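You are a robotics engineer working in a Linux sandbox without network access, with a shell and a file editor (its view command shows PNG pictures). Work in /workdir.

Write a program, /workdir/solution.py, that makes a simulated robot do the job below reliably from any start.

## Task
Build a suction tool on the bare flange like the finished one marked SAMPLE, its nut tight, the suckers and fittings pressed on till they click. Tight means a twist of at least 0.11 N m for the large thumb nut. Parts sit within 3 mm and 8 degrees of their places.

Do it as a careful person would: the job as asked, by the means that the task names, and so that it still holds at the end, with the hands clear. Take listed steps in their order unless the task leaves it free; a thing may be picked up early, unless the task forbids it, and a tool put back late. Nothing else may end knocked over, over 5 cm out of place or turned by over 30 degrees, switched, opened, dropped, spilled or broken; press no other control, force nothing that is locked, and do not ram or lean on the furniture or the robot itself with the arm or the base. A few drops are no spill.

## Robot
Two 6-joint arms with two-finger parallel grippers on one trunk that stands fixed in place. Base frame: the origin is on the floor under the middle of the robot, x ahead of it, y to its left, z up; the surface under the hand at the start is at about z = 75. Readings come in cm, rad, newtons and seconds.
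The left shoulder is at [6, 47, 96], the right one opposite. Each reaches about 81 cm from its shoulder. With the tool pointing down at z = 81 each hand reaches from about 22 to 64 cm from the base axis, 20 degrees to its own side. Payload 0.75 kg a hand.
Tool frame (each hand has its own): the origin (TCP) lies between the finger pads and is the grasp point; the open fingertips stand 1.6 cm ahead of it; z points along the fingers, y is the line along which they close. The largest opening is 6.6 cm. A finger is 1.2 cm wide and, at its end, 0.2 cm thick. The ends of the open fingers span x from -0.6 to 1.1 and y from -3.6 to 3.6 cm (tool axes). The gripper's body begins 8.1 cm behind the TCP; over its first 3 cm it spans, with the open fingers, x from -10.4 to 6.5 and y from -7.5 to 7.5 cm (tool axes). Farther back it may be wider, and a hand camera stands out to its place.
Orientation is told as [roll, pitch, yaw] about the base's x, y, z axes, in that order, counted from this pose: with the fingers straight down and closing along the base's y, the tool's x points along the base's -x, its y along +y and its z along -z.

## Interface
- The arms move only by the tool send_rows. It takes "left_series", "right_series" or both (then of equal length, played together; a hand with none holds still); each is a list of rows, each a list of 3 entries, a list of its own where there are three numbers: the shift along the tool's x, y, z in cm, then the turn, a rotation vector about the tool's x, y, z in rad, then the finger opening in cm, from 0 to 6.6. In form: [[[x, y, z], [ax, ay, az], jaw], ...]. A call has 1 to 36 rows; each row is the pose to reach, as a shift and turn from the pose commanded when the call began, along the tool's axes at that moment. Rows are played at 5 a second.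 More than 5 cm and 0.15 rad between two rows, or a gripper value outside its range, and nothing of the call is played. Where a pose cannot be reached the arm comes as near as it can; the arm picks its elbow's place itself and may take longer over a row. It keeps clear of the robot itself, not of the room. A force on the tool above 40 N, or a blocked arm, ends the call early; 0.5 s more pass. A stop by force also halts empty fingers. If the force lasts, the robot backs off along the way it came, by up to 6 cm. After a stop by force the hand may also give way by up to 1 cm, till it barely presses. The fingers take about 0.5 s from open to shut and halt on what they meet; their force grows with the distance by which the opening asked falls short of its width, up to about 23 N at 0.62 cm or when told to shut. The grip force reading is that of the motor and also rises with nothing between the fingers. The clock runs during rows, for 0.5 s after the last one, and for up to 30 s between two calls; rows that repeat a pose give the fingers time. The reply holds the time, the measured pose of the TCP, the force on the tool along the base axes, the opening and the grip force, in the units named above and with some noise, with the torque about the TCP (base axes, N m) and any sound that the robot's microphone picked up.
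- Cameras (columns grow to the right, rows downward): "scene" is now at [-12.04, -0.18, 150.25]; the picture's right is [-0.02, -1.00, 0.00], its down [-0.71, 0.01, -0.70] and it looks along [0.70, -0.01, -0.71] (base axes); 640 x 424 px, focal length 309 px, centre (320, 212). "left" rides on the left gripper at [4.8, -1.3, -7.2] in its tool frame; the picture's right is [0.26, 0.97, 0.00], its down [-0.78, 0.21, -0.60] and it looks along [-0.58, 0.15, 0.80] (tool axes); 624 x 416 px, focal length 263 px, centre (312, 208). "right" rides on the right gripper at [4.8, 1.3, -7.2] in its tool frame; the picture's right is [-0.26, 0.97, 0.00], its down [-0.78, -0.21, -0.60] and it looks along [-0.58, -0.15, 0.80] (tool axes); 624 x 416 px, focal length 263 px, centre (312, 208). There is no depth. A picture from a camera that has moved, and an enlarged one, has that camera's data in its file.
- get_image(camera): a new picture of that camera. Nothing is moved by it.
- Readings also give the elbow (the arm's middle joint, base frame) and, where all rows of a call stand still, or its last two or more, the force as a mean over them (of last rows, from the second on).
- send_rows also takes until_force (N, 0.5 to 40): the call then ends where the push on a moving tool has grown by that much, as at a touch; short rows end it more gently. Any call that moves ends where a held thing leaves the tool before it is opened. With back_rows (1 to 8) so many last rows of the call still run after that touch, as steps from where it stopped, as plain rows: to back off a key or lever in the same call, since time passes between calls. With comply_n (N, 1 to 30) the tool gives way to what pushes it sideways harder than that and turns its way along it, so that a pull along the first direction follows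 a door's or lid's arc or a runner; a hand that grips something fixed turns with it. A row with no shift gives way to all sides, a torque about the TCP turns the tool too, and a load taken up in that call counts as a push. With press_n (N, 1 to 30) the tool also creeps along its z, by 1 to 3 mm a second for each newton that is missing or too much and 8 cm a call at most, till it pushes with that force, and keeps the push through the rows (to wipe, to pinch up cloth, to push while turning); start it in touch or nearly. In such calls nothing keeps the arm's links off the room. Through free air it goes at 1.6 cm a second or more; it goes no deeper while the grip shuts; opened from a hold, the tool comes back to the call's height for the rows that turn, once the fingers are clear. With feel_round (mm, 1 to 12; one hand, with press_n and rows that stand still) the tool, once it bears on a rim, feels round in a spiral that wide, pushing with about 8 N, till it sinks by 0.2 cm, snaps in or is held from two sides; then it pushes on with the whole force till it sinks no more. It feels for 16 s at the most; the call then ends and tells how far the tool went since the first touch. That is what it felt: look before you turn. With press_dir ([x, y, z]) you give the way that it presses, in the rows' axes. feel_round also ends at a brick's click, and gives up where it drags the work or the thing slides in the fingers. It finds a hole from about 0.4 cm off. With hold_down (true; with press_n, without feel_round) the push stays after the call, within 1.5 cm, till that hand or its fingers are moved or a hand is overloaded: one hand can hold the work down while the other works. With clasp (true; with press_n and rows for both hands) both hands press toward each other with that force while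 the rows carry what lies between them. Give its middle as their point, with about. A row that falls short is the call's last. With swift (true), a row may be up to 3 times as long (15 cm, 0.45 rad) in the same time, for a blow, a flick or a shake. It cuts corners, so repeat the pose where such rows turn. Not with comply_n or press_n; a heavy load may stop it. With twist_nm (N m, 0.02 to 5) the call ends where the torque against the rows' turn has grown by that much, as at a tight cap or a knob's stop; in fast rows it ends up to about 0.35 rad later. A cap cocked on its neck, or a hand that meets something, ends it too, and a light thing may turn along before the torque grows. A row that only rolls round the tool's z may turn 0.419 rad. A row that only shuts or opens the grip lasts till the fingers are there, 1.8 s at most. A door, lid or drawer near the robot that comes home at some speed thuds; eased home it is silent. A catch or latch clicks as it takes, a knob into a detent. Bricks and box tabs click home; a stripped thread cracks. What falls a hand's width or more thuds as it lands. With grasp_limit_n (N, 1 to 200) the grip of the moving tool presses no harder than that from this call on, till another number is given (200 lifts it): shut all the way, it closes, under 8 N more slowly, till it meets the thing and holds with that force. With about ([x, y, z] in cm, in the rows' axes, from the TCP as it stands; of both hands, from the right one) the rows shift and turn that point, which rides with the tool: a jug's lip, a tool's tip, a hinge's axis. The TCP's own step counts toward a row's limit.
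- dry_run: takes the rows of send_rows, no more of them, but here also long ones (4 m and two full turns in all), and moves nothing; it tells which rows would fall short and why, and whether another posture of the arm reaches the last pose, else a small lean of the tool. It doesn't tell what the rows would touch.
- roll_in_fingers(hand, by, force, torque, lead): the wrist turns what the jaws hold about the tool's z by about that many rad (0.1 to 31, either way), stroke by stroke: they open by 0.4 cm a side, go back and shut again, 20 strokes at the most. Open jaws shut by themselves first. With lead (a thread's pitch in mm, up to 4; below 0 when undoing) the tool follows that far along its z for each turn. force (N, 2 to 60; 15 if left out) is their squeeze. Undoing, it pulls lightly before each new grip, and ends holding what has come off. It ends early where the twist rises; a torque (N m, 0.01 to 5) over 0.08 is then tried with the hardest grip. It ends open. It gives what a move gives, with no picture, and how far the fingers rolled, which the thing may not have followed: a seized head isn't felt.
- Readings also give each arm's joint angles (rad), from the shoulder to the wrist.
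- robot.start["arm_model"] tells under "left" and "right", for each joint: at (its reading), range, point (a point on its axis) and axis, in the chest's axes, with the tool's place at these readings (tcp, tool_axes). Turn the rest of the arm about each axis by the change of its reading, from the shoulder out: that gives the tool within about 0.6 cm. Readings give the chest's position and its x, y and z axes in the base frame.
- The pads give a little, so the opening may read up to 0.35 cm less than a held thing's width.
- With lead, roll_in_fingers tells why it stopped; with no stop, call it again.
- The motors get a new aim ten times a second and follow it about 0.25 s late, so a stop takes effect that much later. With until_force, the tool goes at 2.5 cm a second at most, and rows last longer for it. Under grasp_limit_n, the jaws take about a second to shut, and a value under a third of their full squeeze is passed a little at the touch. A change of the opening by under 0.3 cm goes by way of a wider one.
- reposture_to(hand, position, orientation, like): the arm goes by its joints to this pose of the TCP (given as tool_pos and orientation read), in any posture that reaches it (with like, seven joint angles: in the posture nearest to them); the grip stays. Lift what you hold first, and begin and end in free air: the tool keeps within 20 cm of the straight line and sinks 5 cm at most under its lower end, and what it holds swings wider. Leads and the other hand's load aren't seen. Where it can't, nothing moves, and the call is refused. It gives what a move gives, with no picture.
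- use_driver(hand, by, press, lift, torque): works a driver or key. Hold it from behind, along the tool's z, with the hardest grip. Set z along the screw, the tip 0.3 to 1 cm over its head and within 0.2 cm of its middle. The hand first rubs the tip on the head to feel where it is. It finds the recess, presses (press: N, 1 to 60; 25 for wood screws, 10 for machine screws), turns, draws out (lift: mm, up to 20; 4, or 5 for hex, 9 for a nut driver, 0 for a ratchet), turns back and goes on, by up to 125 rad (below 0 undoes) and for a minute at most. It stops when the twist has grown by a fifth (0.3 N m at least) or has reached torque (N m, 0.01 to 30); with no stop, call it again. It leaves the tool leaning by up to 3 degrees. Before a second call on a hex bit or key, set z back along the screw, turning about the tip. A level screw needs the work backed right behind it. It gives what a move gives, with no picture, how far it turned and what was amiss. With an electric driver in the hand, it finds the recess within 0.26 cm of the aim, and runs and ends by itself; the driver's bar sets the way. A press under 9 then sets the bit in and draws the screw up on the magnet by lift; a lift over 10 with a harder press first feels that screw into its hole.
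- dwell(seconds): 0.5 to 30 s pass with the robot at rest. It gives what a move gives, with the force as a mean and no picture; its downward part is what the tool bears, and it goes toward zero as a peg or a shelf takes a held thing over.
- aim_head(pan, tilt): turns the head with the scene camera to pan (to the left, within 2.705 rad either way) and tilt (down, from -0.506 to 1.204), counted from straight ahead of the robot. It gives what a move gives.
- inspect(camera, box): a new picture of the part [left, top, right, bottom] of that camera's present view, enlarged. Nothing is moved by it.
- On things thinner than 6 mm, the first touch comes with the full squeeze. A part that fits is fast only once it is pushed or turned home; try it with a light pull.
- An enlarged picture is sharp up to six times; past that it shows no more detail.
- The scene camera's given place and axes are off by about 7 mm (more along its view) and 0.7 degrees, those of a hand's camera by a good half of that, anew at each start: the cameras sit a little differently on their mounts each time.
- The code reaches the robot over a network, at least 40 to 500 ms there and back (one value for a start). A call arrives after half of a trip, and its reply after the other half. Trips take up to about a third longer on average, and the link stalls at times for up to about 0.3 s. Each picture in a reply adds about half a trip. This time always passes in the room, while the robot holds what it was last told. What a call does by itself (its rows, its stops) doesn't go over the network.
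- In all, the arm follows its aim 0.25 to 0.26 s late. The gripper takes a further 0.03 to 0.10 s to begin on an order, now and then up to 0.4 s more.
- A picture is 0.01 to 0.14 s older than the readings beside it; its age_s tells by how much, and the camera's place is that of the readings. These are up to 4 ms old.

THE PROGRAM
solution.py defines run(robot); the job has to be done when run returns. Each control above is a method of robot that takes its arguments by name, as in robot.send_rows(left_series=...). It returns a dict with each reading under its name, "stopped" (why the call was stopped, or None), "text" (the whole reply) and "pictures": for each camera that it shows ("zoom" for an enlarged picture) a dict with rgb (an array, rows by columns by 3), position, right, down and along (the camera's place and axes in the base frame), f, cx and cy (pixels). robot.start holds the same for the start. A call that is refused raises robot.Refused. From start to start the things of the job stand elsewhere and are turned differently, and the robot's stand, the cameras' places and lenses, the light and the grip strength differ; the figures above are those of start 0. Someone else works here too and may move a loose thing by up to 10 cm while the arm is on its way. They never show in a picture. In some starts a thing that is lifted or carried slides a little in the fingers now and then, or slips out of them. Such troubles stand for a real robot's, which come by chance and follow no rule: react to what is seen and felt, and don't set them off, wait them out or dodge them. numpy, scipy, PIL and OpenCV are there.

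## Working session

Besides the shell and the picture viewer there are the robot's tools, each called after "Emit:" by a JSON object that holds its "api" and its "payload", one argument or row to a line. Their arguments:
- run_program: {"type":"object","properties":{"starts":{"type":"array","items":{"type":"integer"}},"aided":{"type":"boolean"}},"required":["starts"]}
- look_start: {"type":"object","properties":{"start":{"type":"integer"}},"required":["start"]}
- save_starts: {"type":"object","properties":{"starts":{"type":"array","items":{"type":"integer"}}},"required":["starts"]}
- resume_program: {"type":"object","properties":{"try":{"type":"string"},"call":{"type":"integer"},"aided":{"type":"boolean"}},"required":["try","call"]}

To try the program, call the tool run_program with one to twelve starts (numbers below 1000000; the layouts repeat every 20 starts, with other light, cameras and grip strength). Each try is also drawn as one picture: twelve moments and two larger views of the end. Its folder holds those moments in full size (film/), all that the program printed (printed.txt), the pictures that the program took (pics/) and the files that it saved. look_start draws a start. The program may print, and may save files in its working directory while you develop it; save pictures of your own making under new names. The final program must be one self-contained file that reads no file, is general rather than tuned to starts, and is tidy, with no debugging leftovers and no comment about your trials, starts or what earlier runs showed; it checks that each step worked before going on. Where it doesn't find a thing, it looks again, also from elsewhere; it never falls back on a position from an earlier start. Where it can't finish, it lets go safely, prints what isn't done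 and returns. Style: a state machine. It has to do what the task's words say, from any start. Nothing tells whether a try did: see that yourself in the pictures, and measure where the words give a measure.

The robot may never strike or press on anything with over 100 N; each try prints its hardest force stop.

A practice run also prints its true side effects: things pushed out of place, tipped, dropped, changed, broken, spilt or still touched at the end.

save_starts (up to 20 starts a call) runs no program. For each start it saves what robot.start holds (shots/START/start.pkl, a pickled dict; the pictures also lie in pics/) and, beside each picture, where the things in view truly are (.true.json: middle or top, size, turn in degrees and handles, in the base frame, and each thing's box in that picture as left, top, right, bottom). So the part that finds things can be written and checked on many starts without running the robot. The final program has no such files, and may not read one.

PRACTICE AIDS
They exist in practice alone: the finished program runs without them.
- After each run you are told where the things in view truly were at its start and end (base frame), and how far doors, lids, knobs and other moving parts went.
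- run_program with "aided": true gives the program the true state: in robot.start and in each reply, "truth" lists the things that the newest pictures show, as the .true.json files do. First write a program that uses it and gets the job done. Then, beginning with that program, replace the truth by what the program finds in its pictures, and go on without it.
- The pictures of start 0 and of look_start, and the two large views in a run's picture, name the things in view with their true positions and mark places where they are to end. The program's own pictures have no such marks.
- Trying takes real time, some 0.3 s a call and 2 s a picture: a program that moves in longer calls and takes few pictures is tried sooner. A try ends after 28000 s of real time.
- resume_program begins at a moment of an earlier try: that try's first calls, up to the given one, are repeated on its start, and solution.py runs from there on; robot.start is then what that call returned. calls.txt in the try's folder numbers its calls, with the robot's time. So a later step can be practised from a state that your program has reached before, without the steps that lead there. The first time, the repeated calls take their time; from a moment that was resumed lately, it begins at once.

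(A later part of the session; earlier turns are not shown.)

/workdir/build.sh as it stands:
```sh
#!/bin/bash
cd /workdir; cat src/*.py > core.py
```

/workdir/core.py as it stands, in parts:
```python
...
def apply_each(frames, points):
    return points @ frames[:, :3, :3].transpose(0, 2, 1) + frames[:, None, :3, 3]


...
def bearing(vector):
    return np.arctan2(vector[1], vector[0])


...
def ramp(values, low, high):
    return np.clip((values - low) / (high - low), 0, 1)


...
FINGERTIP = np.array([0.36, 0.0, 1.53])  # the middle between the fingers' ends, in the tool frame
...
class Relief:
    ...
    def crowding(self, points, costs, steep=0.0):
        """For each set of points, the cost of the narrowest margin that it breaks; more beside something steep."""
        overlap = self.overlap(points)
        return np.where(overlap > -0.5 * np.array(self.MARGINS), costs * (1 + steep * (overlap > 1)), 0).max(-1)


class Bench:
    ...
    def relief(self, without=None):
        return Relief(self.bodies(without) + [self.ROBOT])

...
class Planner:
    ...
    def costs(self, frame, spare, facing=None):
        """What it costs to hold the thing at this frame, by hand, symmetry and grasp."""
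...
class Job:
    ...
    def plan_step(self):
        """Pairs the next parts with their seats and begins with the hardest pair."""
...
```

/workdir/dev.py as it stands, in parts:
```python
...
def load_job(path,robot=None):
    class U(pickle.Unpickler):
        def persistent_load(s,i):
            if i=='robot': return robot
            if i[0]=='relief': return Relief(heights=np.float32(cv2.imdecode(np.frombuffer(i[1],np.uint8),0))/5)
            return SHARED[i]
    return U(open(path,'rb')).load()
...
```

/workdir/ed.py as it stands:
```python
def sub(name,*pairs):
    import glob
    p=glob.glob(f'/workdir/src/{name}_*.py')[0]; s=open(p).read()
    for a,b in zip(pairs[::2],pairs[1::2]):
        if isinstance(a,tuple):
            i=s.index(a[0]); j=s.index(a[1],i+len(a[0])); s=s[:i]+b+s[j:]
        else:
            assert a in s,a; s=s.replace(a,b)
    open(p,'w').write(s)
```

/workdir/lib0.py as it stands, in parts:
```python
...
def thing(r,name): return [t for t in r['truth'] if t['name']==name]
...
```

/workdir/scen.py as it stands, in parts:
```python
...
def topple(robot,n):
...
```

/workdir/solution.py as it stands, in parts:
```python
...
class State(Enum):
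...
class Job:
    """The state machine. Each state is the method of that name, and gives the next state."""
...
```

View /workdir/v/a.png

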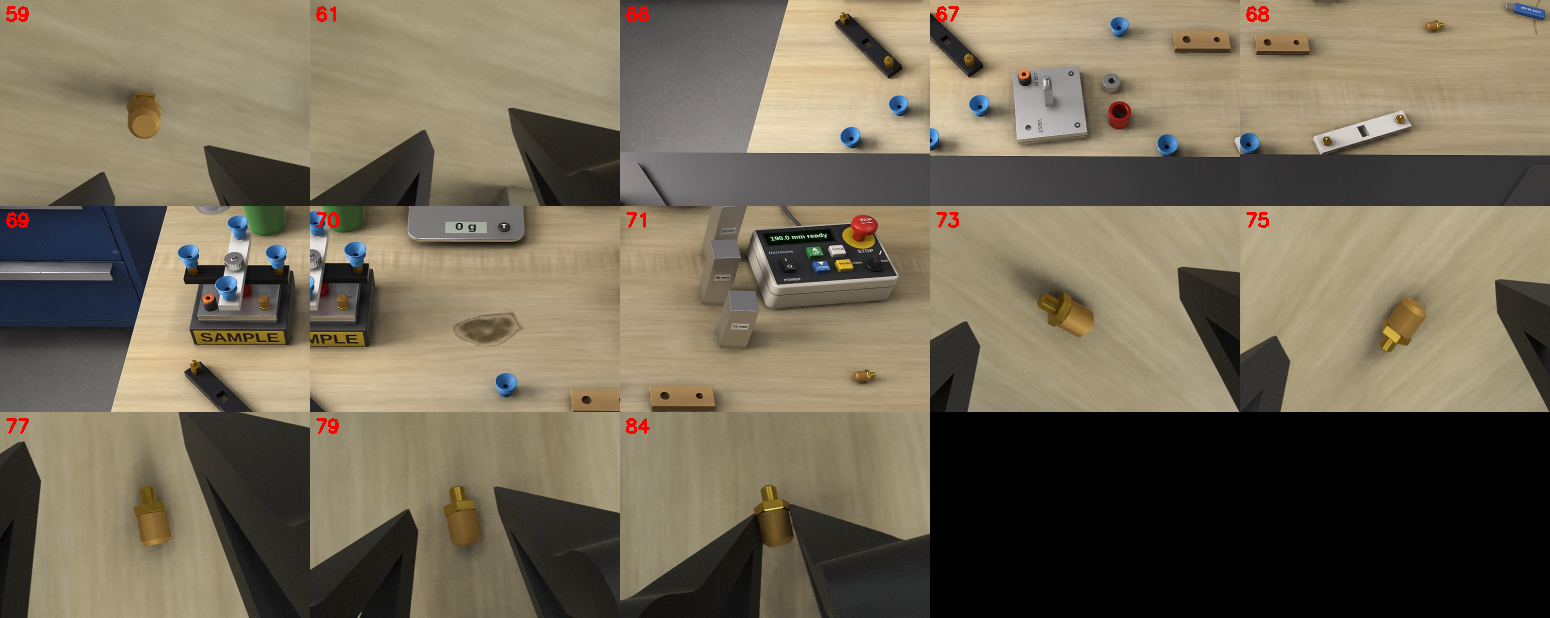

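```bash
cd /workdir && sed -n 105,255p src/b_shapes.py; sed -n 332,378p src/g_job.py; cat scen.py
```

```text
        shape.circle(0.387, 1.53, screw).circle(0.2, 1.55, screw)
    return shape


def cross_arm_shape(hole, shoulder):
    shape = Shape().prism(rectangle(6.8, 1.3), 0.01, 0.99).outline(rectangle(*hole), 1.0, 0.15)
    for at in ((-PIN_SPAN, 0), (PIN_SPAN, 0)):
        shape.prism(polygon(0.64, 6, at), 1.0, shoulder)
        shape.lathe([(0.3, shoulder), (0.3, shoulder + 0.68), (0.2, shoulder + 0.8)], [0, 1, 2], at)
    return shape


FINGERTIP = np.array([0.36, 0.0, 1.53])  # the middle between the fingers' ends, in the tool frame


@lru_cache(maxsize=64)
def finger_shape(opening):
    """Both fingers in the tool frame."""
    shape = Shape()
    for sign in (1, -1):
        def placed(points, sign=sign):
            return (np.array(points) + [0, opening / 2, 0]) * [1, sign, 1]

        def slab(x_back, x_front, y_inner, y_outer, z):
            return [[x, y, z] for x in (x_back, x_front) for y in (y_inner, y_outer)]

        shape.line(*placed([[0.852, 0.427, 1.317], [1.67, 1.933, -2.5]]), 0.15)
        shape.line(*placed([[0.83, 0.01, 1.52], [-0.151, 0.01, 1.526]]), 0.07)
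        shape.line(*placed([[-0.151, 0.01, 1.526], [-2.153, 0.568, -4.0]]), 0.2)
        waist = slab(-2.15, 1.9, 0.57, 2.75, -4.0)
        shape.solids.append(placed(slab(-0.15, 0.88, 0.0, 0.15, 1.53) + waist))
        shape.solids.append(placed(waist + slab(-2.5, 2.5, 0.7, 2.9, -5.2) + slab(-2.5, 2.5, 0.7, 2.9, -6.0)
                                   + slab(-2.5, 1.6, 0.9, 2.9, -8.1)))
    return shape


def gripper_points(opening):
    """Points on the outside of the whole gripper, in the tool frame."""
    def box(xs, ys, zs, spacing):
        axes = [np.linspace(low, high, int(np.ceil((high - low) / spacing)) + 1) for low, high in (xs, ys)]
        return np.stack(np.meshgrid(*axes, zs), -1).reshape(-1, 3)

    sections = np.array([[0, -0.15, 0.88, 0, 0.2], [5.5, -2.2, 2.6, 0.6, 2.7], [6.8, -2.6, 3.2, 0.7, 2.9]])
    finger = []
    for back in (0, 0.7, 1.4, 2.1, 3.0, 4.2, 5.5, 6.8):
        x0, x1, y0, y1 = (np.interp(back, sections[:, 0], column) for column in sections.T[1:])
        finger.append(box((x0, x1), (opening / 2 + y0, opening / 2 + y1), [1.53 - back], 1.1 + 0.1 * back))
    finger = np.vstack(finger)
    rail, camera = box((-2.4, 2.4), (-7.5, 7.5), [-8.1], 1.7), box((3.0, 6.5), (-2.7, 2.7), [-6.9], 1.8)
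    bracket = box((-11.5, -3.0), (-2.4, 2.4), [-10.6], 1.7)
    return np.vstack([finger, finger * [1, -1, 1], rail, camera, bracket])


def tool_axes(heading, lean=0.0):
    """The tool with its camera looking toward heading, and its fingers leaning that way."""
    return rot(heading * UP) @ rot([0, -lean, 0]) @ np.diag([-1.0, 1.0, -1.0])


def tool_at(point, axes, offset=FINGERTIP):
    """The tool pose that brings a point of the tool to a point of the room."""
    return pose(point - axes @ offset, axes)


def drawn_back(tool, by):
    """The tool raised by so much, in the plane between its fingers."""
    return shifted(tool, by * unit(UP - tool[2, 1] * tool[:3, 1]))


ROBOT_DECK = Shape().solid(rectangle(17.8, 60), 78, rectangle(17.8, 60), 82.5)


# ---------------------------------------------------------------- the parts and the plan

@dataclass(eq=False)
class Kind:
    name: str
    shape: Shape
    colours: str
    face: tuple         # half length, half width and height of the face that shows them
    width: float        # across the fingers
    grip: float         # the height of the point that the fingers hold
    depth: float        # how far behind the fingertips that point lies
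    turns: int          # in how many ways round its axis it looks the same
    rests: tuple = ()   # the rotations from upright in which it lies still
    weight: float = 0.0

    @property
    def round(self):
        return self.turns > 2

    @property
    def pale(self):
        """Whether it may have the colour of a brightly lit bench."""
        return self.colours == "grey"

    @property
    def middle(self):
        return UP * self.shape.corners[:, 2].max() / 2

    def resting(self, position, yaw=0.0, rest=(0, 0, 0)):
        """The pose in which it rests on the bench with its middle over this position."""
        frame = on_bench(position, yaw) @ pose(axes=rot(rest)) @ pose(-self.middle)
        return shifted(frame, (BENCH - apply(frame, self.shape.corners)[:, 2].min()) * UP)

    def ways_to_rest(self, position, yaw):
        """For standing and for each way of lying, poses all round and how far a true one may be turned from them."""
        for rest in ((0, 0, 0), *self.rests):
            lying = abs(np.sin(norm(rest))) > 0.1
            ways = 1 if not lying else 8 if self.round else 2
            frames = [self.resting(position, yaw + way * 2 * np.pi / ways, rest) for way in range(ways)]
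            yield frames, 0.06 if not self.round else 0.25 if lying else 1e-4

    @cached_property
    def symmetries(self):
        return np.array([pose(axes=rot(UP * index * 2 * np.pi / self.turns)) for index in range(self.turns)])

    @cached_property
    def grasps(self):
        """The tool poses that hold it, in its own frame."""
        headings = np.arange(24) * np.pi / 12 if self.turns == 1 else [0]
        leans = np.pi / 24 * (np.arange(6) if self.turns == 1 else np.arange(-24, 24) if self.round else np.arange(-3, 5))
        alongs, grasps = (0, 2, -2, 4, -4) if self.turns == 2 else [0], []
        for lean in leans:
            height, depth = (self.grip, self.depth) if abs(lean) < 1.6 else (0.75 * self.grip, 0.35)
            pad = FINGERTIP - depth * np.array([0.08, 0, 1])
            grasps += [tool_at(np.array([along, 0, height]), tool_axes(heading, lean), pad)
                       for heading in headings for along in alongs]
        return np.array(grasps)


ON_EDGE, ON_SIDE, ON_HEAD = (np.pi / 2, 0, 0), (0, np.pi / 2, 0), (0, np.pi, 0)
TIPPING = (0.85, 0, 0)  # a cross arm that is let go like this settles flat
ARM_THICKNESS = 1.0
EDGE_GRASPS = np.array([  # for a cross arm that has fallen over
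    pose(axes=rot(ON_EDGE).T)
    @ tool_at([along, -ARM_THICKNESS / 2, 0.8], rot([-cant, 0, 0]) @ tool_axes(heading, lean), FINGERTIP - 0.4 * UP)
    for heading in (0, np.pi) for lean in np.pi / 18 * np.arange(-3, 4) for cant in (0, 0.35)
    for along in (1.6, -1.6, 3.4, -3.4)])
FLANGE = Kind("flange", flange_shape(), "grey", (5.2, 4.6, 1.5), 0.8, 6.85, 0.5, 1, weight=4.3)
HOSE_FITTING = Kind(
    "hose fitting",
    Shape().lathe([(0.485, 0), (0.485, 0.78), (0.9, 0.78), (0.9, 2.0), (0.716, 2.0), (0.716, 2.46)], [0, 2, 3, 5])
    .circle(0.378, 2.48), "orange black", (0.6, 0.6, 2.4), 1.8, 1.7, 0.38, 24, (ON_SIDE, ON_HEAD))
SILENCER = Kind(
    "silencer",
    Shape().lathe([(0.339, 0), (0.339, 0.77), (0.72, 0.77), (0.685, 1.2), (0.685, 2.39), (0.484, 2.6)], [0, 4, 5]),
    "brass", (0.7, 0.7, 1.7), 1.4, 1.75, 0.4, 24, (ON_SIDE,))
COLLAR = Kind(
    "red collar", Shape().lathe([(1.5, 0.02), (1.5, 2.38)], [0, 1]).circle(1.088, 2.4).circle(1.088, 0),
    "red", (1.4, 1.4, 1.3), 3.0, 1.2, 0.4, 24, (ON_SIDE,))
BLACK_ARM = Kind(

    def nearest_hand(self, thing):
        return min(self.hands, key=lambda hand: norm(thing.position - hand.shoulder))

    def plan_work_place(self):
        """The next transfer that readies the work place, if one is needed."""
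        bench = self.bench
        hemmed = [thing for thing in bench.parts(bench.next_steps[0].kind) if norm(thing.position - bench.flange.position) < 10
                  and Planner(bench, self.hands, thing).at_start.min() > 1.5 * Planner.DETOUR]
        if bench.tight and not hemmed:
            return None
        place, blockers = bench.work_place(self.hands, hemmed)
        if blockers:
            keep_free = self.bench.flange.frame if place is None else place
            return Planner(self.bench, self.hands, blockers[0]).to_free_spot(self.hands, keep_free)
        return None if place is None else Planner(self.bench, self.hands, self.bench.flange).to_frame(place)

    def plan_step(self):
        """Pairs the next parts with their seats and begins with the hardest pair."""
        steps, flange = self.bench.next_steps, self.bench.flange.frame
        planners = [Planner(self.bench, self.hands, thing) for thing in self.bench.parts(steps[0].kind)]
        transfers = [[planner.to_seat(step, flange) for step in steps] for planner in planners]
        costs = np.array([[min(transfer.cost, 30) for transfer in row] for row in transfers])
        row, column = max(zip(*linear_sum_assignment(costs)), key=lambda pair: costs[pair])
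        options = [transfers[row][column]]
        if options[0].cost > 1.5 * Planner.DETOUR:
            options.append(planners[row].to_free_spot(self.hands, flange))
        return min(options, key=lambda transfer: transfer.cost)

    def plan_for_held(self):
        """Goes on with the grasp as it has turned out; after trouble, puts the thing down for a new grasp."""
        transfer, flange = self.transfer, self.bench.flange.frame
        planner = Planner(self.bench, self.hands, transfer.thing, transfer)
        onward = planner.to_seat(transfer.step, flange) if transfer.step else planner.to_frame(transfer.end)
        return onward if np.isfinite(onward.cost) and self.setbacks < (2 if transfer.step else 1) else self.plan_put_down()

    def plan_put_down(self):
        """Takes the held thing to a free spot, or else back to where it came from."""
        planner = Planner(self.bench, self.hands, self.transfer.thing, self.transfer)
        if self.bench.flange not in (None, planner.thing):
            transfer = planner.to_free_spot(self.hands, self.bench.flange.frame)
            if np.isfinite(transfer.cost):
                return transfer
        return planner.to_frame(self.picked_at)

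    # moving

"""dev only: drops the parts on purpose, then runs the job"""
from dev import *
def go(robot,n):
    rng=np.random.default_rng(n); j=Job(robot); j.survey()
    if j.bench.missing: j.search()
    j.calibrate(); j.calibrate()
    for t in sorted(j.bench.loose,key=lambda t:t.position[1]):
        try:
            p=Planner(j.bench,j.hands,t); spots=list(j.bench.free_spots(t,j.bench.flange.frame,3))
            j.transfer=min([p.to_frame(f) for f in spots if f[0,3]>29]+[p.to_frame(t.frame)],key=lambda x:x.cost)
            if j.transfer.cost>5: continue
            j.pick(); h=j.hand; j.travel(h,j.goal(rng.uniform(3,7)))
            f=h.frame; tip=apply(f,FINGERTIP); axis=level(h.toward(tip)) if t.kind.round else j.held_frame[:3,0]
            gs=[tool_at(tip,rot(axis*a)@f[:3,:3]) for a in rng.uniform(.2,.5)*rng.permutation([1,-1])]
            g=min(gs,key=lambda g:float(h.strain(g))>1e3)
            if h.strain(g)<1e3: h.move(g)
            h.set_jaw(t.kind.width+1.5,t.kind.width+1.5,6); j.holding=False; h.look(); h.set_jaw(6); log('DROP',N[0],tr(t.kind.name,tip))
            t.frame=j.transfer.end
        except Setback as e: log('DROPFAIL',e); j.recover()
    j.run()

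def topple(robot,n):
    rng=np.random.default_rng(n); j=Job(robot); seen=set(); plan=Job.plan
    def myplan(j):
        st=plan(j); b=j.bench
        if st is not State.PICK or not j.transfer.step or len(b.done) in seen: return st
        seen.add(len(b.done)); t=j.transfer.thing; k=t.kind; keep=j.transfer
        if k is SUCKER and rng.random()<.4 or k is NUT and rng.random()<.5: return st
        p=Planner(b,j.hands,t); rel=b.relief(t)
        for _ in range(300):
            at=t.position+rng.uniform(3,10)*level(rng.uniform(0,6.3))
            f=k.resting(at,rng.uniform(0,6.3),(ON_SIDE if k is NUT else k.rests[0]) if k.round else (0,0,0)); pts=apply(f,np.vstack(k.shape.points))
            if rel.overlap(pts)[4]<0 and b.clutter.overlap(pts)[4]<0 and pts[:,0].min()>28:
                j.transfer=p.to_frame(f); h=j.transfer.hand
                if j.transfer.cost<12 and (k.round or abs(f[:3,0]@level(h.toward(at)))<.2 and norm((at-h.shoulder)[:2])>50): break
        else:
            j.transfer=keep; return st
        log('PRINT',N[0],'TOPPLE',k.name); j.pick(); h=j.hand
        if k.round:
            j.transfer=j.plan_for_held(); j.put_down()
            if ON_HEAD in k.rests and rng.random()<(.7 if k is NUT else .3):
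                j.transfer=Planner(b,j.hands,t).to_frame(k.resting(at,0,ON_HEAD))
                if j.transfer.cost<25: j.pick(); j.transfer=j.plan_for_held(); j.put_down()
        else:
            j.travel(h,j.goal(9)); f=h.frame; tip=apply(f,FINGERTIP); ax=j.held_frame[:3,0]; ax=ax*np.sign(ax@level(h.toward(tip)-np.pi/2))
            j.travel(h,tool_at(tip-3*UP,rot(ax*1.4)@f[:3,:3])); h.set_jaw(4,5,6.6,6.6); j.holding=False
            h.move(shifted(h.frame,-3*h.frame[:3,2]+UP)); h.rise(6)
        j.setbacks=1; return State.SURVEY
    Job.plan=myplan; j.run()

def truth_of(kind,near):
    return min([t for t in TRUTH if NAMES[kind.name] in t['name']],key=lambda t:norm(np.array(t['centre'])-near),default=None)
def fallen(robot,n):
    """topples the cross arms again and again"""
    rng=np.random.default_rng(n); j=Job(robot); plan=Job.plan; left=[5]; core.PATIENCE=250
    def myplan(j):
        st=plan(j); b=j.bench
        if st is not State.PICK: return st
        f=[t for t in b.loose if not t.kind.round and not t.upright]
        if f and f[0].doubtful: j.suspect=f[0]; return State.EXAMINE
        if f:
            j.transfer=Planner(b,j.hands,f[0]).to_free_spot(j.hands,b.flange.frame)
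            if not np.isfinite(j.transfer.cost): log('PRINT',N[0],'INFEASIBLE'); return State.FINISH
            return st
        if not left[0]: return State.FINISH
        left[0]-=1; ts=b.parts([BLACK_ARM,WHITE_ARM][left[0]%2])
        if not ts: log('PRINT',N[0],'LOST ARM'); return State.FINISH
        t=ts[0]; k=t.kind; p=Planner(b,j.hands,t); rel=b.relief(t); best=None
        for _ in range(400):
            at=np.array([rng.uniform(32,48),rng.uniform(-28,28),75]); h=j.hands[int(at[1]<0)]
            f=k.resting(at,h.toward(at)+rng.uniform(-.4,.4)); pts=apply(f,grid(7,3.5,1))
            if rel.overlap(pts)[0]<0 and b.clutter.overlap(pts)[0]<0:
                x=Planner(b,[h],t).to_frame(f)
                if x.cost<12: best=x; break
        if best is None: log('PRINT',N[0],'no room'); return State.PLAN
        j.transfer=best; j.pick(); j.travel(h,j.goal(14)); f=h.frame; tip=apply(f,FINGERTIP); ax=j.held_frame[:3,0]
        ax=ax*np.sign(ax@level(h.toward(tip)))*rng.choice([1,-1]); g=tool_at(tip,rot(ax*rng.uniform(1.2,1.5))@f[:3,:3])
        h.move(g); j.travel(h,shifted(g,-7.5*UP)); h.set_jaw(4,6.6,6.6); j.holding=False; h.load=0
        h.move(shifted(h.frame,-3*h.frame[:3,2]+UP)); h.rise(8); h.move(tool_at(apply(h.frame,FINGERTIP),f[:3,:3])); h.look(); h.set_jaw(6.6)
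        log('PRINT',N[0],'DROP',tr(k.name))
        j.setbacks=1; return State.SURVEY
    Job.plan=myplan; j.run()
def over(robot,n):
    """drops parts over the flange"""
    rng=np.random.default_rng(n); j=Job(robot); seat=Job.seat; seen=set()
    def myseat(j):
        b=j.bench; k=j.transfer.thing.kind
        if len(b.done) in seen: return seat(j)
        seen.add(len(b.done))
        if rng.random()<.5: return seat(j)
        h=j.hand; d=(b.flange.position-j.transfer.end[:3,3])*[1,1,0]+rng.uniform(2.5,6)*level(rng.uniform(0,6.3))
        j.travel(h,shifted(j.goal(3),d)); h.set_jaw(6.6,6.6,6.6); h.look(); h.set_jaw(6.6)
        t=truth_of(k,j.held_frame[:3,3]*[1,1,0]+[0,0,72])
        log('PRINT',N[0],'DROP',k.name,t and (t['foot_top_z'][0],t['tilt'],round(b.gap_to_plate(np.array(t['centre'])-truth_of(FLANGE,0)['centre']+b.flange.position),1)))
        raise Setback('dropped')
    Job.seat=myseat; j.run()

def leaning(robot,n):
    """leaves each sucker leaning at first"""
    rng=np.random.default_rng(n); up=Job.set_upright; seen=set(); MUTE[0]=.2
    def my(j):
        up(j); s=j.transfer.step
        if s in seen: return
        seen.add(s); h=j.hand; a=rng.uniform(.15,.33)
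        for _ in range(20):
            pv=pose(apply(j.held_frame,.3*UP)); g=pv@pose(axes=rot(a*level(rng.uniform(0,6.3))))@inv(pv)@h.frame
            if h.strain(g)<1e3: break
        h.move(g,stride=.3,push=2); h.relax(2); h.look(); log('PRINT',N[0],'LEANED',int(np.degrees(a)),tr('sucker',j.held_frame[:3,3]+UP)[-20:])
    Job.set_upright=my
    hook(Job,'inspect',after=lambda r,j:log('PRINT',N[0],'inspected',r.name,[tr('sucker',apply(j.bench.flange.frame@s.seat,UP)).split('tilt')[-1].split()[0] for s in STEPS[6:]]))
    core.run(robot)

def pops(robot,n):
    """grips and lets go of seated fittings again and again, listening"""
    rng=np.random.default_rng(n); j=Job(robot); plan=Job.plan; H=[]
    hook(Hand,'read',after=lambda r,h,reply:H.append(reply.get('heard')) if reply.get('heard') else None)
    def heard():
        s=','.join(H); H.clear(); return s or '-'
    Job.plan=lambda j: State.END if len(j.bench.done)==2 else plan(j)
    j.run(); b=j.bench
    for step in STEPS[:2]:
        b.done.remove(step); b.rebuild(); j.pending=step; heard()
        for k in range(18):
            if j.check() is not State.PICK: break
            j.pick(); h=j.hand; a=heard()
            h.rise(-.1,push=4,rest=2); c=heard()
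            pv=pose(j.held_frame[:3,3]); ang=rng.uniform(0,.05)
            g=shifted(pv@pose(axes=rot(ang*level(rng.uniform(0,6.3))))@inv(pv)@h.frame,rng.uniform(0,.1)*level(rng.uniform(0,6.3))-.05*UP)
            h.move(g,stride=.3,push=2,rest=2); d=heard(); v=k%3
            h.relax(push=[0,4,0][v]); e=heard(); fz=h.push; z=h.frame[:3,3]; w=j.transfer.width+RELEASE_SPARE; h.look(); t=truth_of(step.kind,z)
            if v==2: h.set_jaw(*np.linspace(h.opening-.6,h.opening+.6,5),w)
            else: h.set_jaw(*np.linspace(h.opening,w,3),w)
            f=heard(); dz=h.frame[:3,3]-z; j.holding=False; h.move(drawn_back(h.frame,3),stride=.8)
            log('CYC',N[0],step.kind.name[:3],'ABC'[v],'grip',a,'press',c,'tilt',d,'relax',e,'open',f,'back',heard(),'ang %.1f'%np.degrees(ang),'Fz',fz,dz,t and (t['centre'][2],t['tilt']))
        b.done.append(step); b.rebuild()

def stuck(robot,n):
    """each step is given up once: on its seat (fast or loose), or just entered"""
    rng=np.random.default_rng(n); j=Job(robot); seen=set(); press=Job.press
    hook(Job,'comes_off',after=lambda r,j:log('PRINT',N[0],'comes off',r,j.transfer.thing.kind.name))
    def p(j):
        step=j.transfer.step
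        if step in seen: return press(j)
        seen.add(step); mode=rng.integers(3)
        if mode==0 or step is NUT_ON: raise Setback('scenario: just entered')
        if step.clicks: j.click_home()
        else: j.lower_home()
        if mode==2 and step.clicks:
            h=j.hand
            for pull in (3,5,7):
                if h.clicked: h.rise(.2,stride=.15,push=-pull,rest=2)
            log('PRINT',N[0],'scenario: pulled, clicked',h.clicked); h.clicked=False; h.rise(-.4,stride=.15,push=0); j.sight_seat(.15,tipped=True)
            h.clicked=False
            return press(j)
        j.hand.clicked=False
        raise Setback('scenario: home')
    Job.press=p; core.PATIENCE=120; j.run()
```

```bash
cd /workdir && python - <<'E'
from ed import sub
sub('b', """FINGERTIP = np.array([0.36, 0.0, 1.53])  # the middle between the fingers' ends, in the tool frame
""", """FINGERTIP = np.array([0.36, 0.0, 1.53])  # the middle between the fingers' ends, in the tool frame
SIGHT_LINE = np.linspace(FINGERTIP, [4.8, 0, -7.2], 12)[5:]  # has to be free for the camera to see a held part
""")
sub('f', """20 * ramp(off_middle, 0.7, 4)
""", """20 * ramp(off_middle, 0.7, 4)
            costs[:, usable] += self.relief.crowding(apply_each(tools[usable], SIGHT_LINE), (12, 12, 12, 10, 0))
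""")
E
./build.sh; cat stub.py; cat > t58.py <<'E'
import glob,sys,dev,core,numpy as np
from core import *
n=d=0; line=core.SIGHT_LINE
def desc(t):
    tool=t.end@t.grasp
    return '%s %s cost %.1f lean %.0f head %.0f %s'%(t.hand.side,t.thing.kind.name,t.cost,np.degrees(np.arccos(-tool[2,2].clip(-1,1))),np.degrees(bearing(-tool[:3,0])),bool(t.step))
for f in sorted(glob.glob('runs/04[35]_*/ck/*_pick.pkl')):
    j=dev.load_job(f)
    if not j.transfer.step or j.pending: continue
    core.SIGHT_LINE=line-[0,0,100]; a=desc(j.plan_step()); core.SIGHT_LINE=line; b=desc(j.plan_step()); n+=1
    if a!=b: d+=1; print(f,a,'|',b)
print(n,d)
E
timeout 500 python t58.py
```

```text
import sys,os; os.environ['OMP_NUM_THREADS']='1'; os.environ['OPENBLAS_NUM_THREADS']='1'; sys.path.insert(0,'/workdir')
from dev import run
```

```bash
cd /workdir && export OMP_NUM_THREADS=1 OPENBLAS_NUM_THREADS=1; ls runs/04[35]_*/ck/*_pick.pkl | wc -l; sed -i "s#runs/04\[35\]_\*#runs/045_*#; s#n+=1#n+=1; print('.',end='',flush=True)#" t58.py; time timeout 200 python -u t58.py; tail -32 dev.py
```

```text
246
def pr(*a): log('PRINT',N[0],*a,shares())
core.PATIENCE=80
core.print=pr
def run(robot):
    shutil.copy('/workdir/core.py','core_used.txt')
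    now=robot.start; robot=R(robot)
    try:
        if now.get('clock',1)>0:
            import resume
            return resume.go(robot,now)
        n=int(os.getcwd().split('start')[-1])
        if n>=960000:
            import scen; MUTE[0]=.3; scen.stuck(robot,n)
        elif n>=950000:
            import scen; scen.pops(robot,n)
        elif n>=940000:
            import scen; scen.leaning(robot,n)
        elif n>=930000:
            import scen; scen.over(robot,n)
        elif n>=920000:
            import scen; scen.fallen(robot,n)
        elif n>=910000:
            import scen; MUTE[0]=.3; scen.topple(robot,n)
        elif n>=900000:
            import scen; scen.go(robot,n)
        else: core.run(robot)
    except Exception:
        log(traceback.format_exc()); print('CRASH',traceback.format_exc()[-300:])
    log('END call',N[0],'t',LAST.get('clock'),'real',int(time.time()-T0),'pics',PICS[0],'cpu',int(time.process_time()),'MB',__import__('resource').getrusage(0).ru_maxrss//1000)
def resumed(robot,now,folder,ck):
    robot.start=rec.load('/workdir/runs/'+folder)[0][2]; N[0]=int(ck.split('_')[0])
    return load_job(f'/workdir/runs/{folder}/ck/{ck}.pkl',robot)Traceback (most recent call last):
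  File "/workdir/t58.py", line 10, in <module>
    core.SIGHT_LINE=line-[0,0,100]; a=desc(j.plan_step()); core.SIGHT_LINE=line; b=desc(j.plan_step()); n+=1; print('.',end='',flush=True)
                                                                                                              ~~~~~^^^^^^^^^^^^^^^^^^^^^^^
TypeError: pr() got an unexpected keyword argument 'end'

real	0m0.626s
user	0m0.555s
sys	0m0.064s
```

```bash
cd /workdir && export OMP_NUM_THREADS=1 OPENBLAS_NUM_THREADS=1; sed -i "s#runs/045_\*#runs/04[35]_*#; s#; print('.',end='',flush=True)##; s#^from core import \*#from core import *\nfrom builtins import print#" t58.py; time timeout 400 python -u t58.py | cut -c1-200
```

```text
runs/045_start91/ck/125_pick.pkl right silencer cost 1.1 lean 7 head 140 True | right silencer cost 1.5 lean 1 head 170 True
runs/045_start91/ck/35_pick.pkl right hose fitting cost 1.5 lean 15 head 53 True | right hose fitting cost 2.1 lean 15 head -142 True
205 2
real	0m32.484s
user	0m31.784s
sys	0m0.681s
```

```bash
cd /workdir && cat >> scen.py <<'E'

def topple_short(robot,n):
    plan=Job.plan
    Job.plan=lambda j: State.FINISH if len(j.bench.done)==2 else plan(j)
    topple(robot,n)
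E
sed -i 's/^        if n>=960000:/        if n>=970000:\n            import scen; scen.topple_short(robot,n)\n        elif n>=960000:/' dev.py; cp stub.py solution.py
```

```text
(no output)
```

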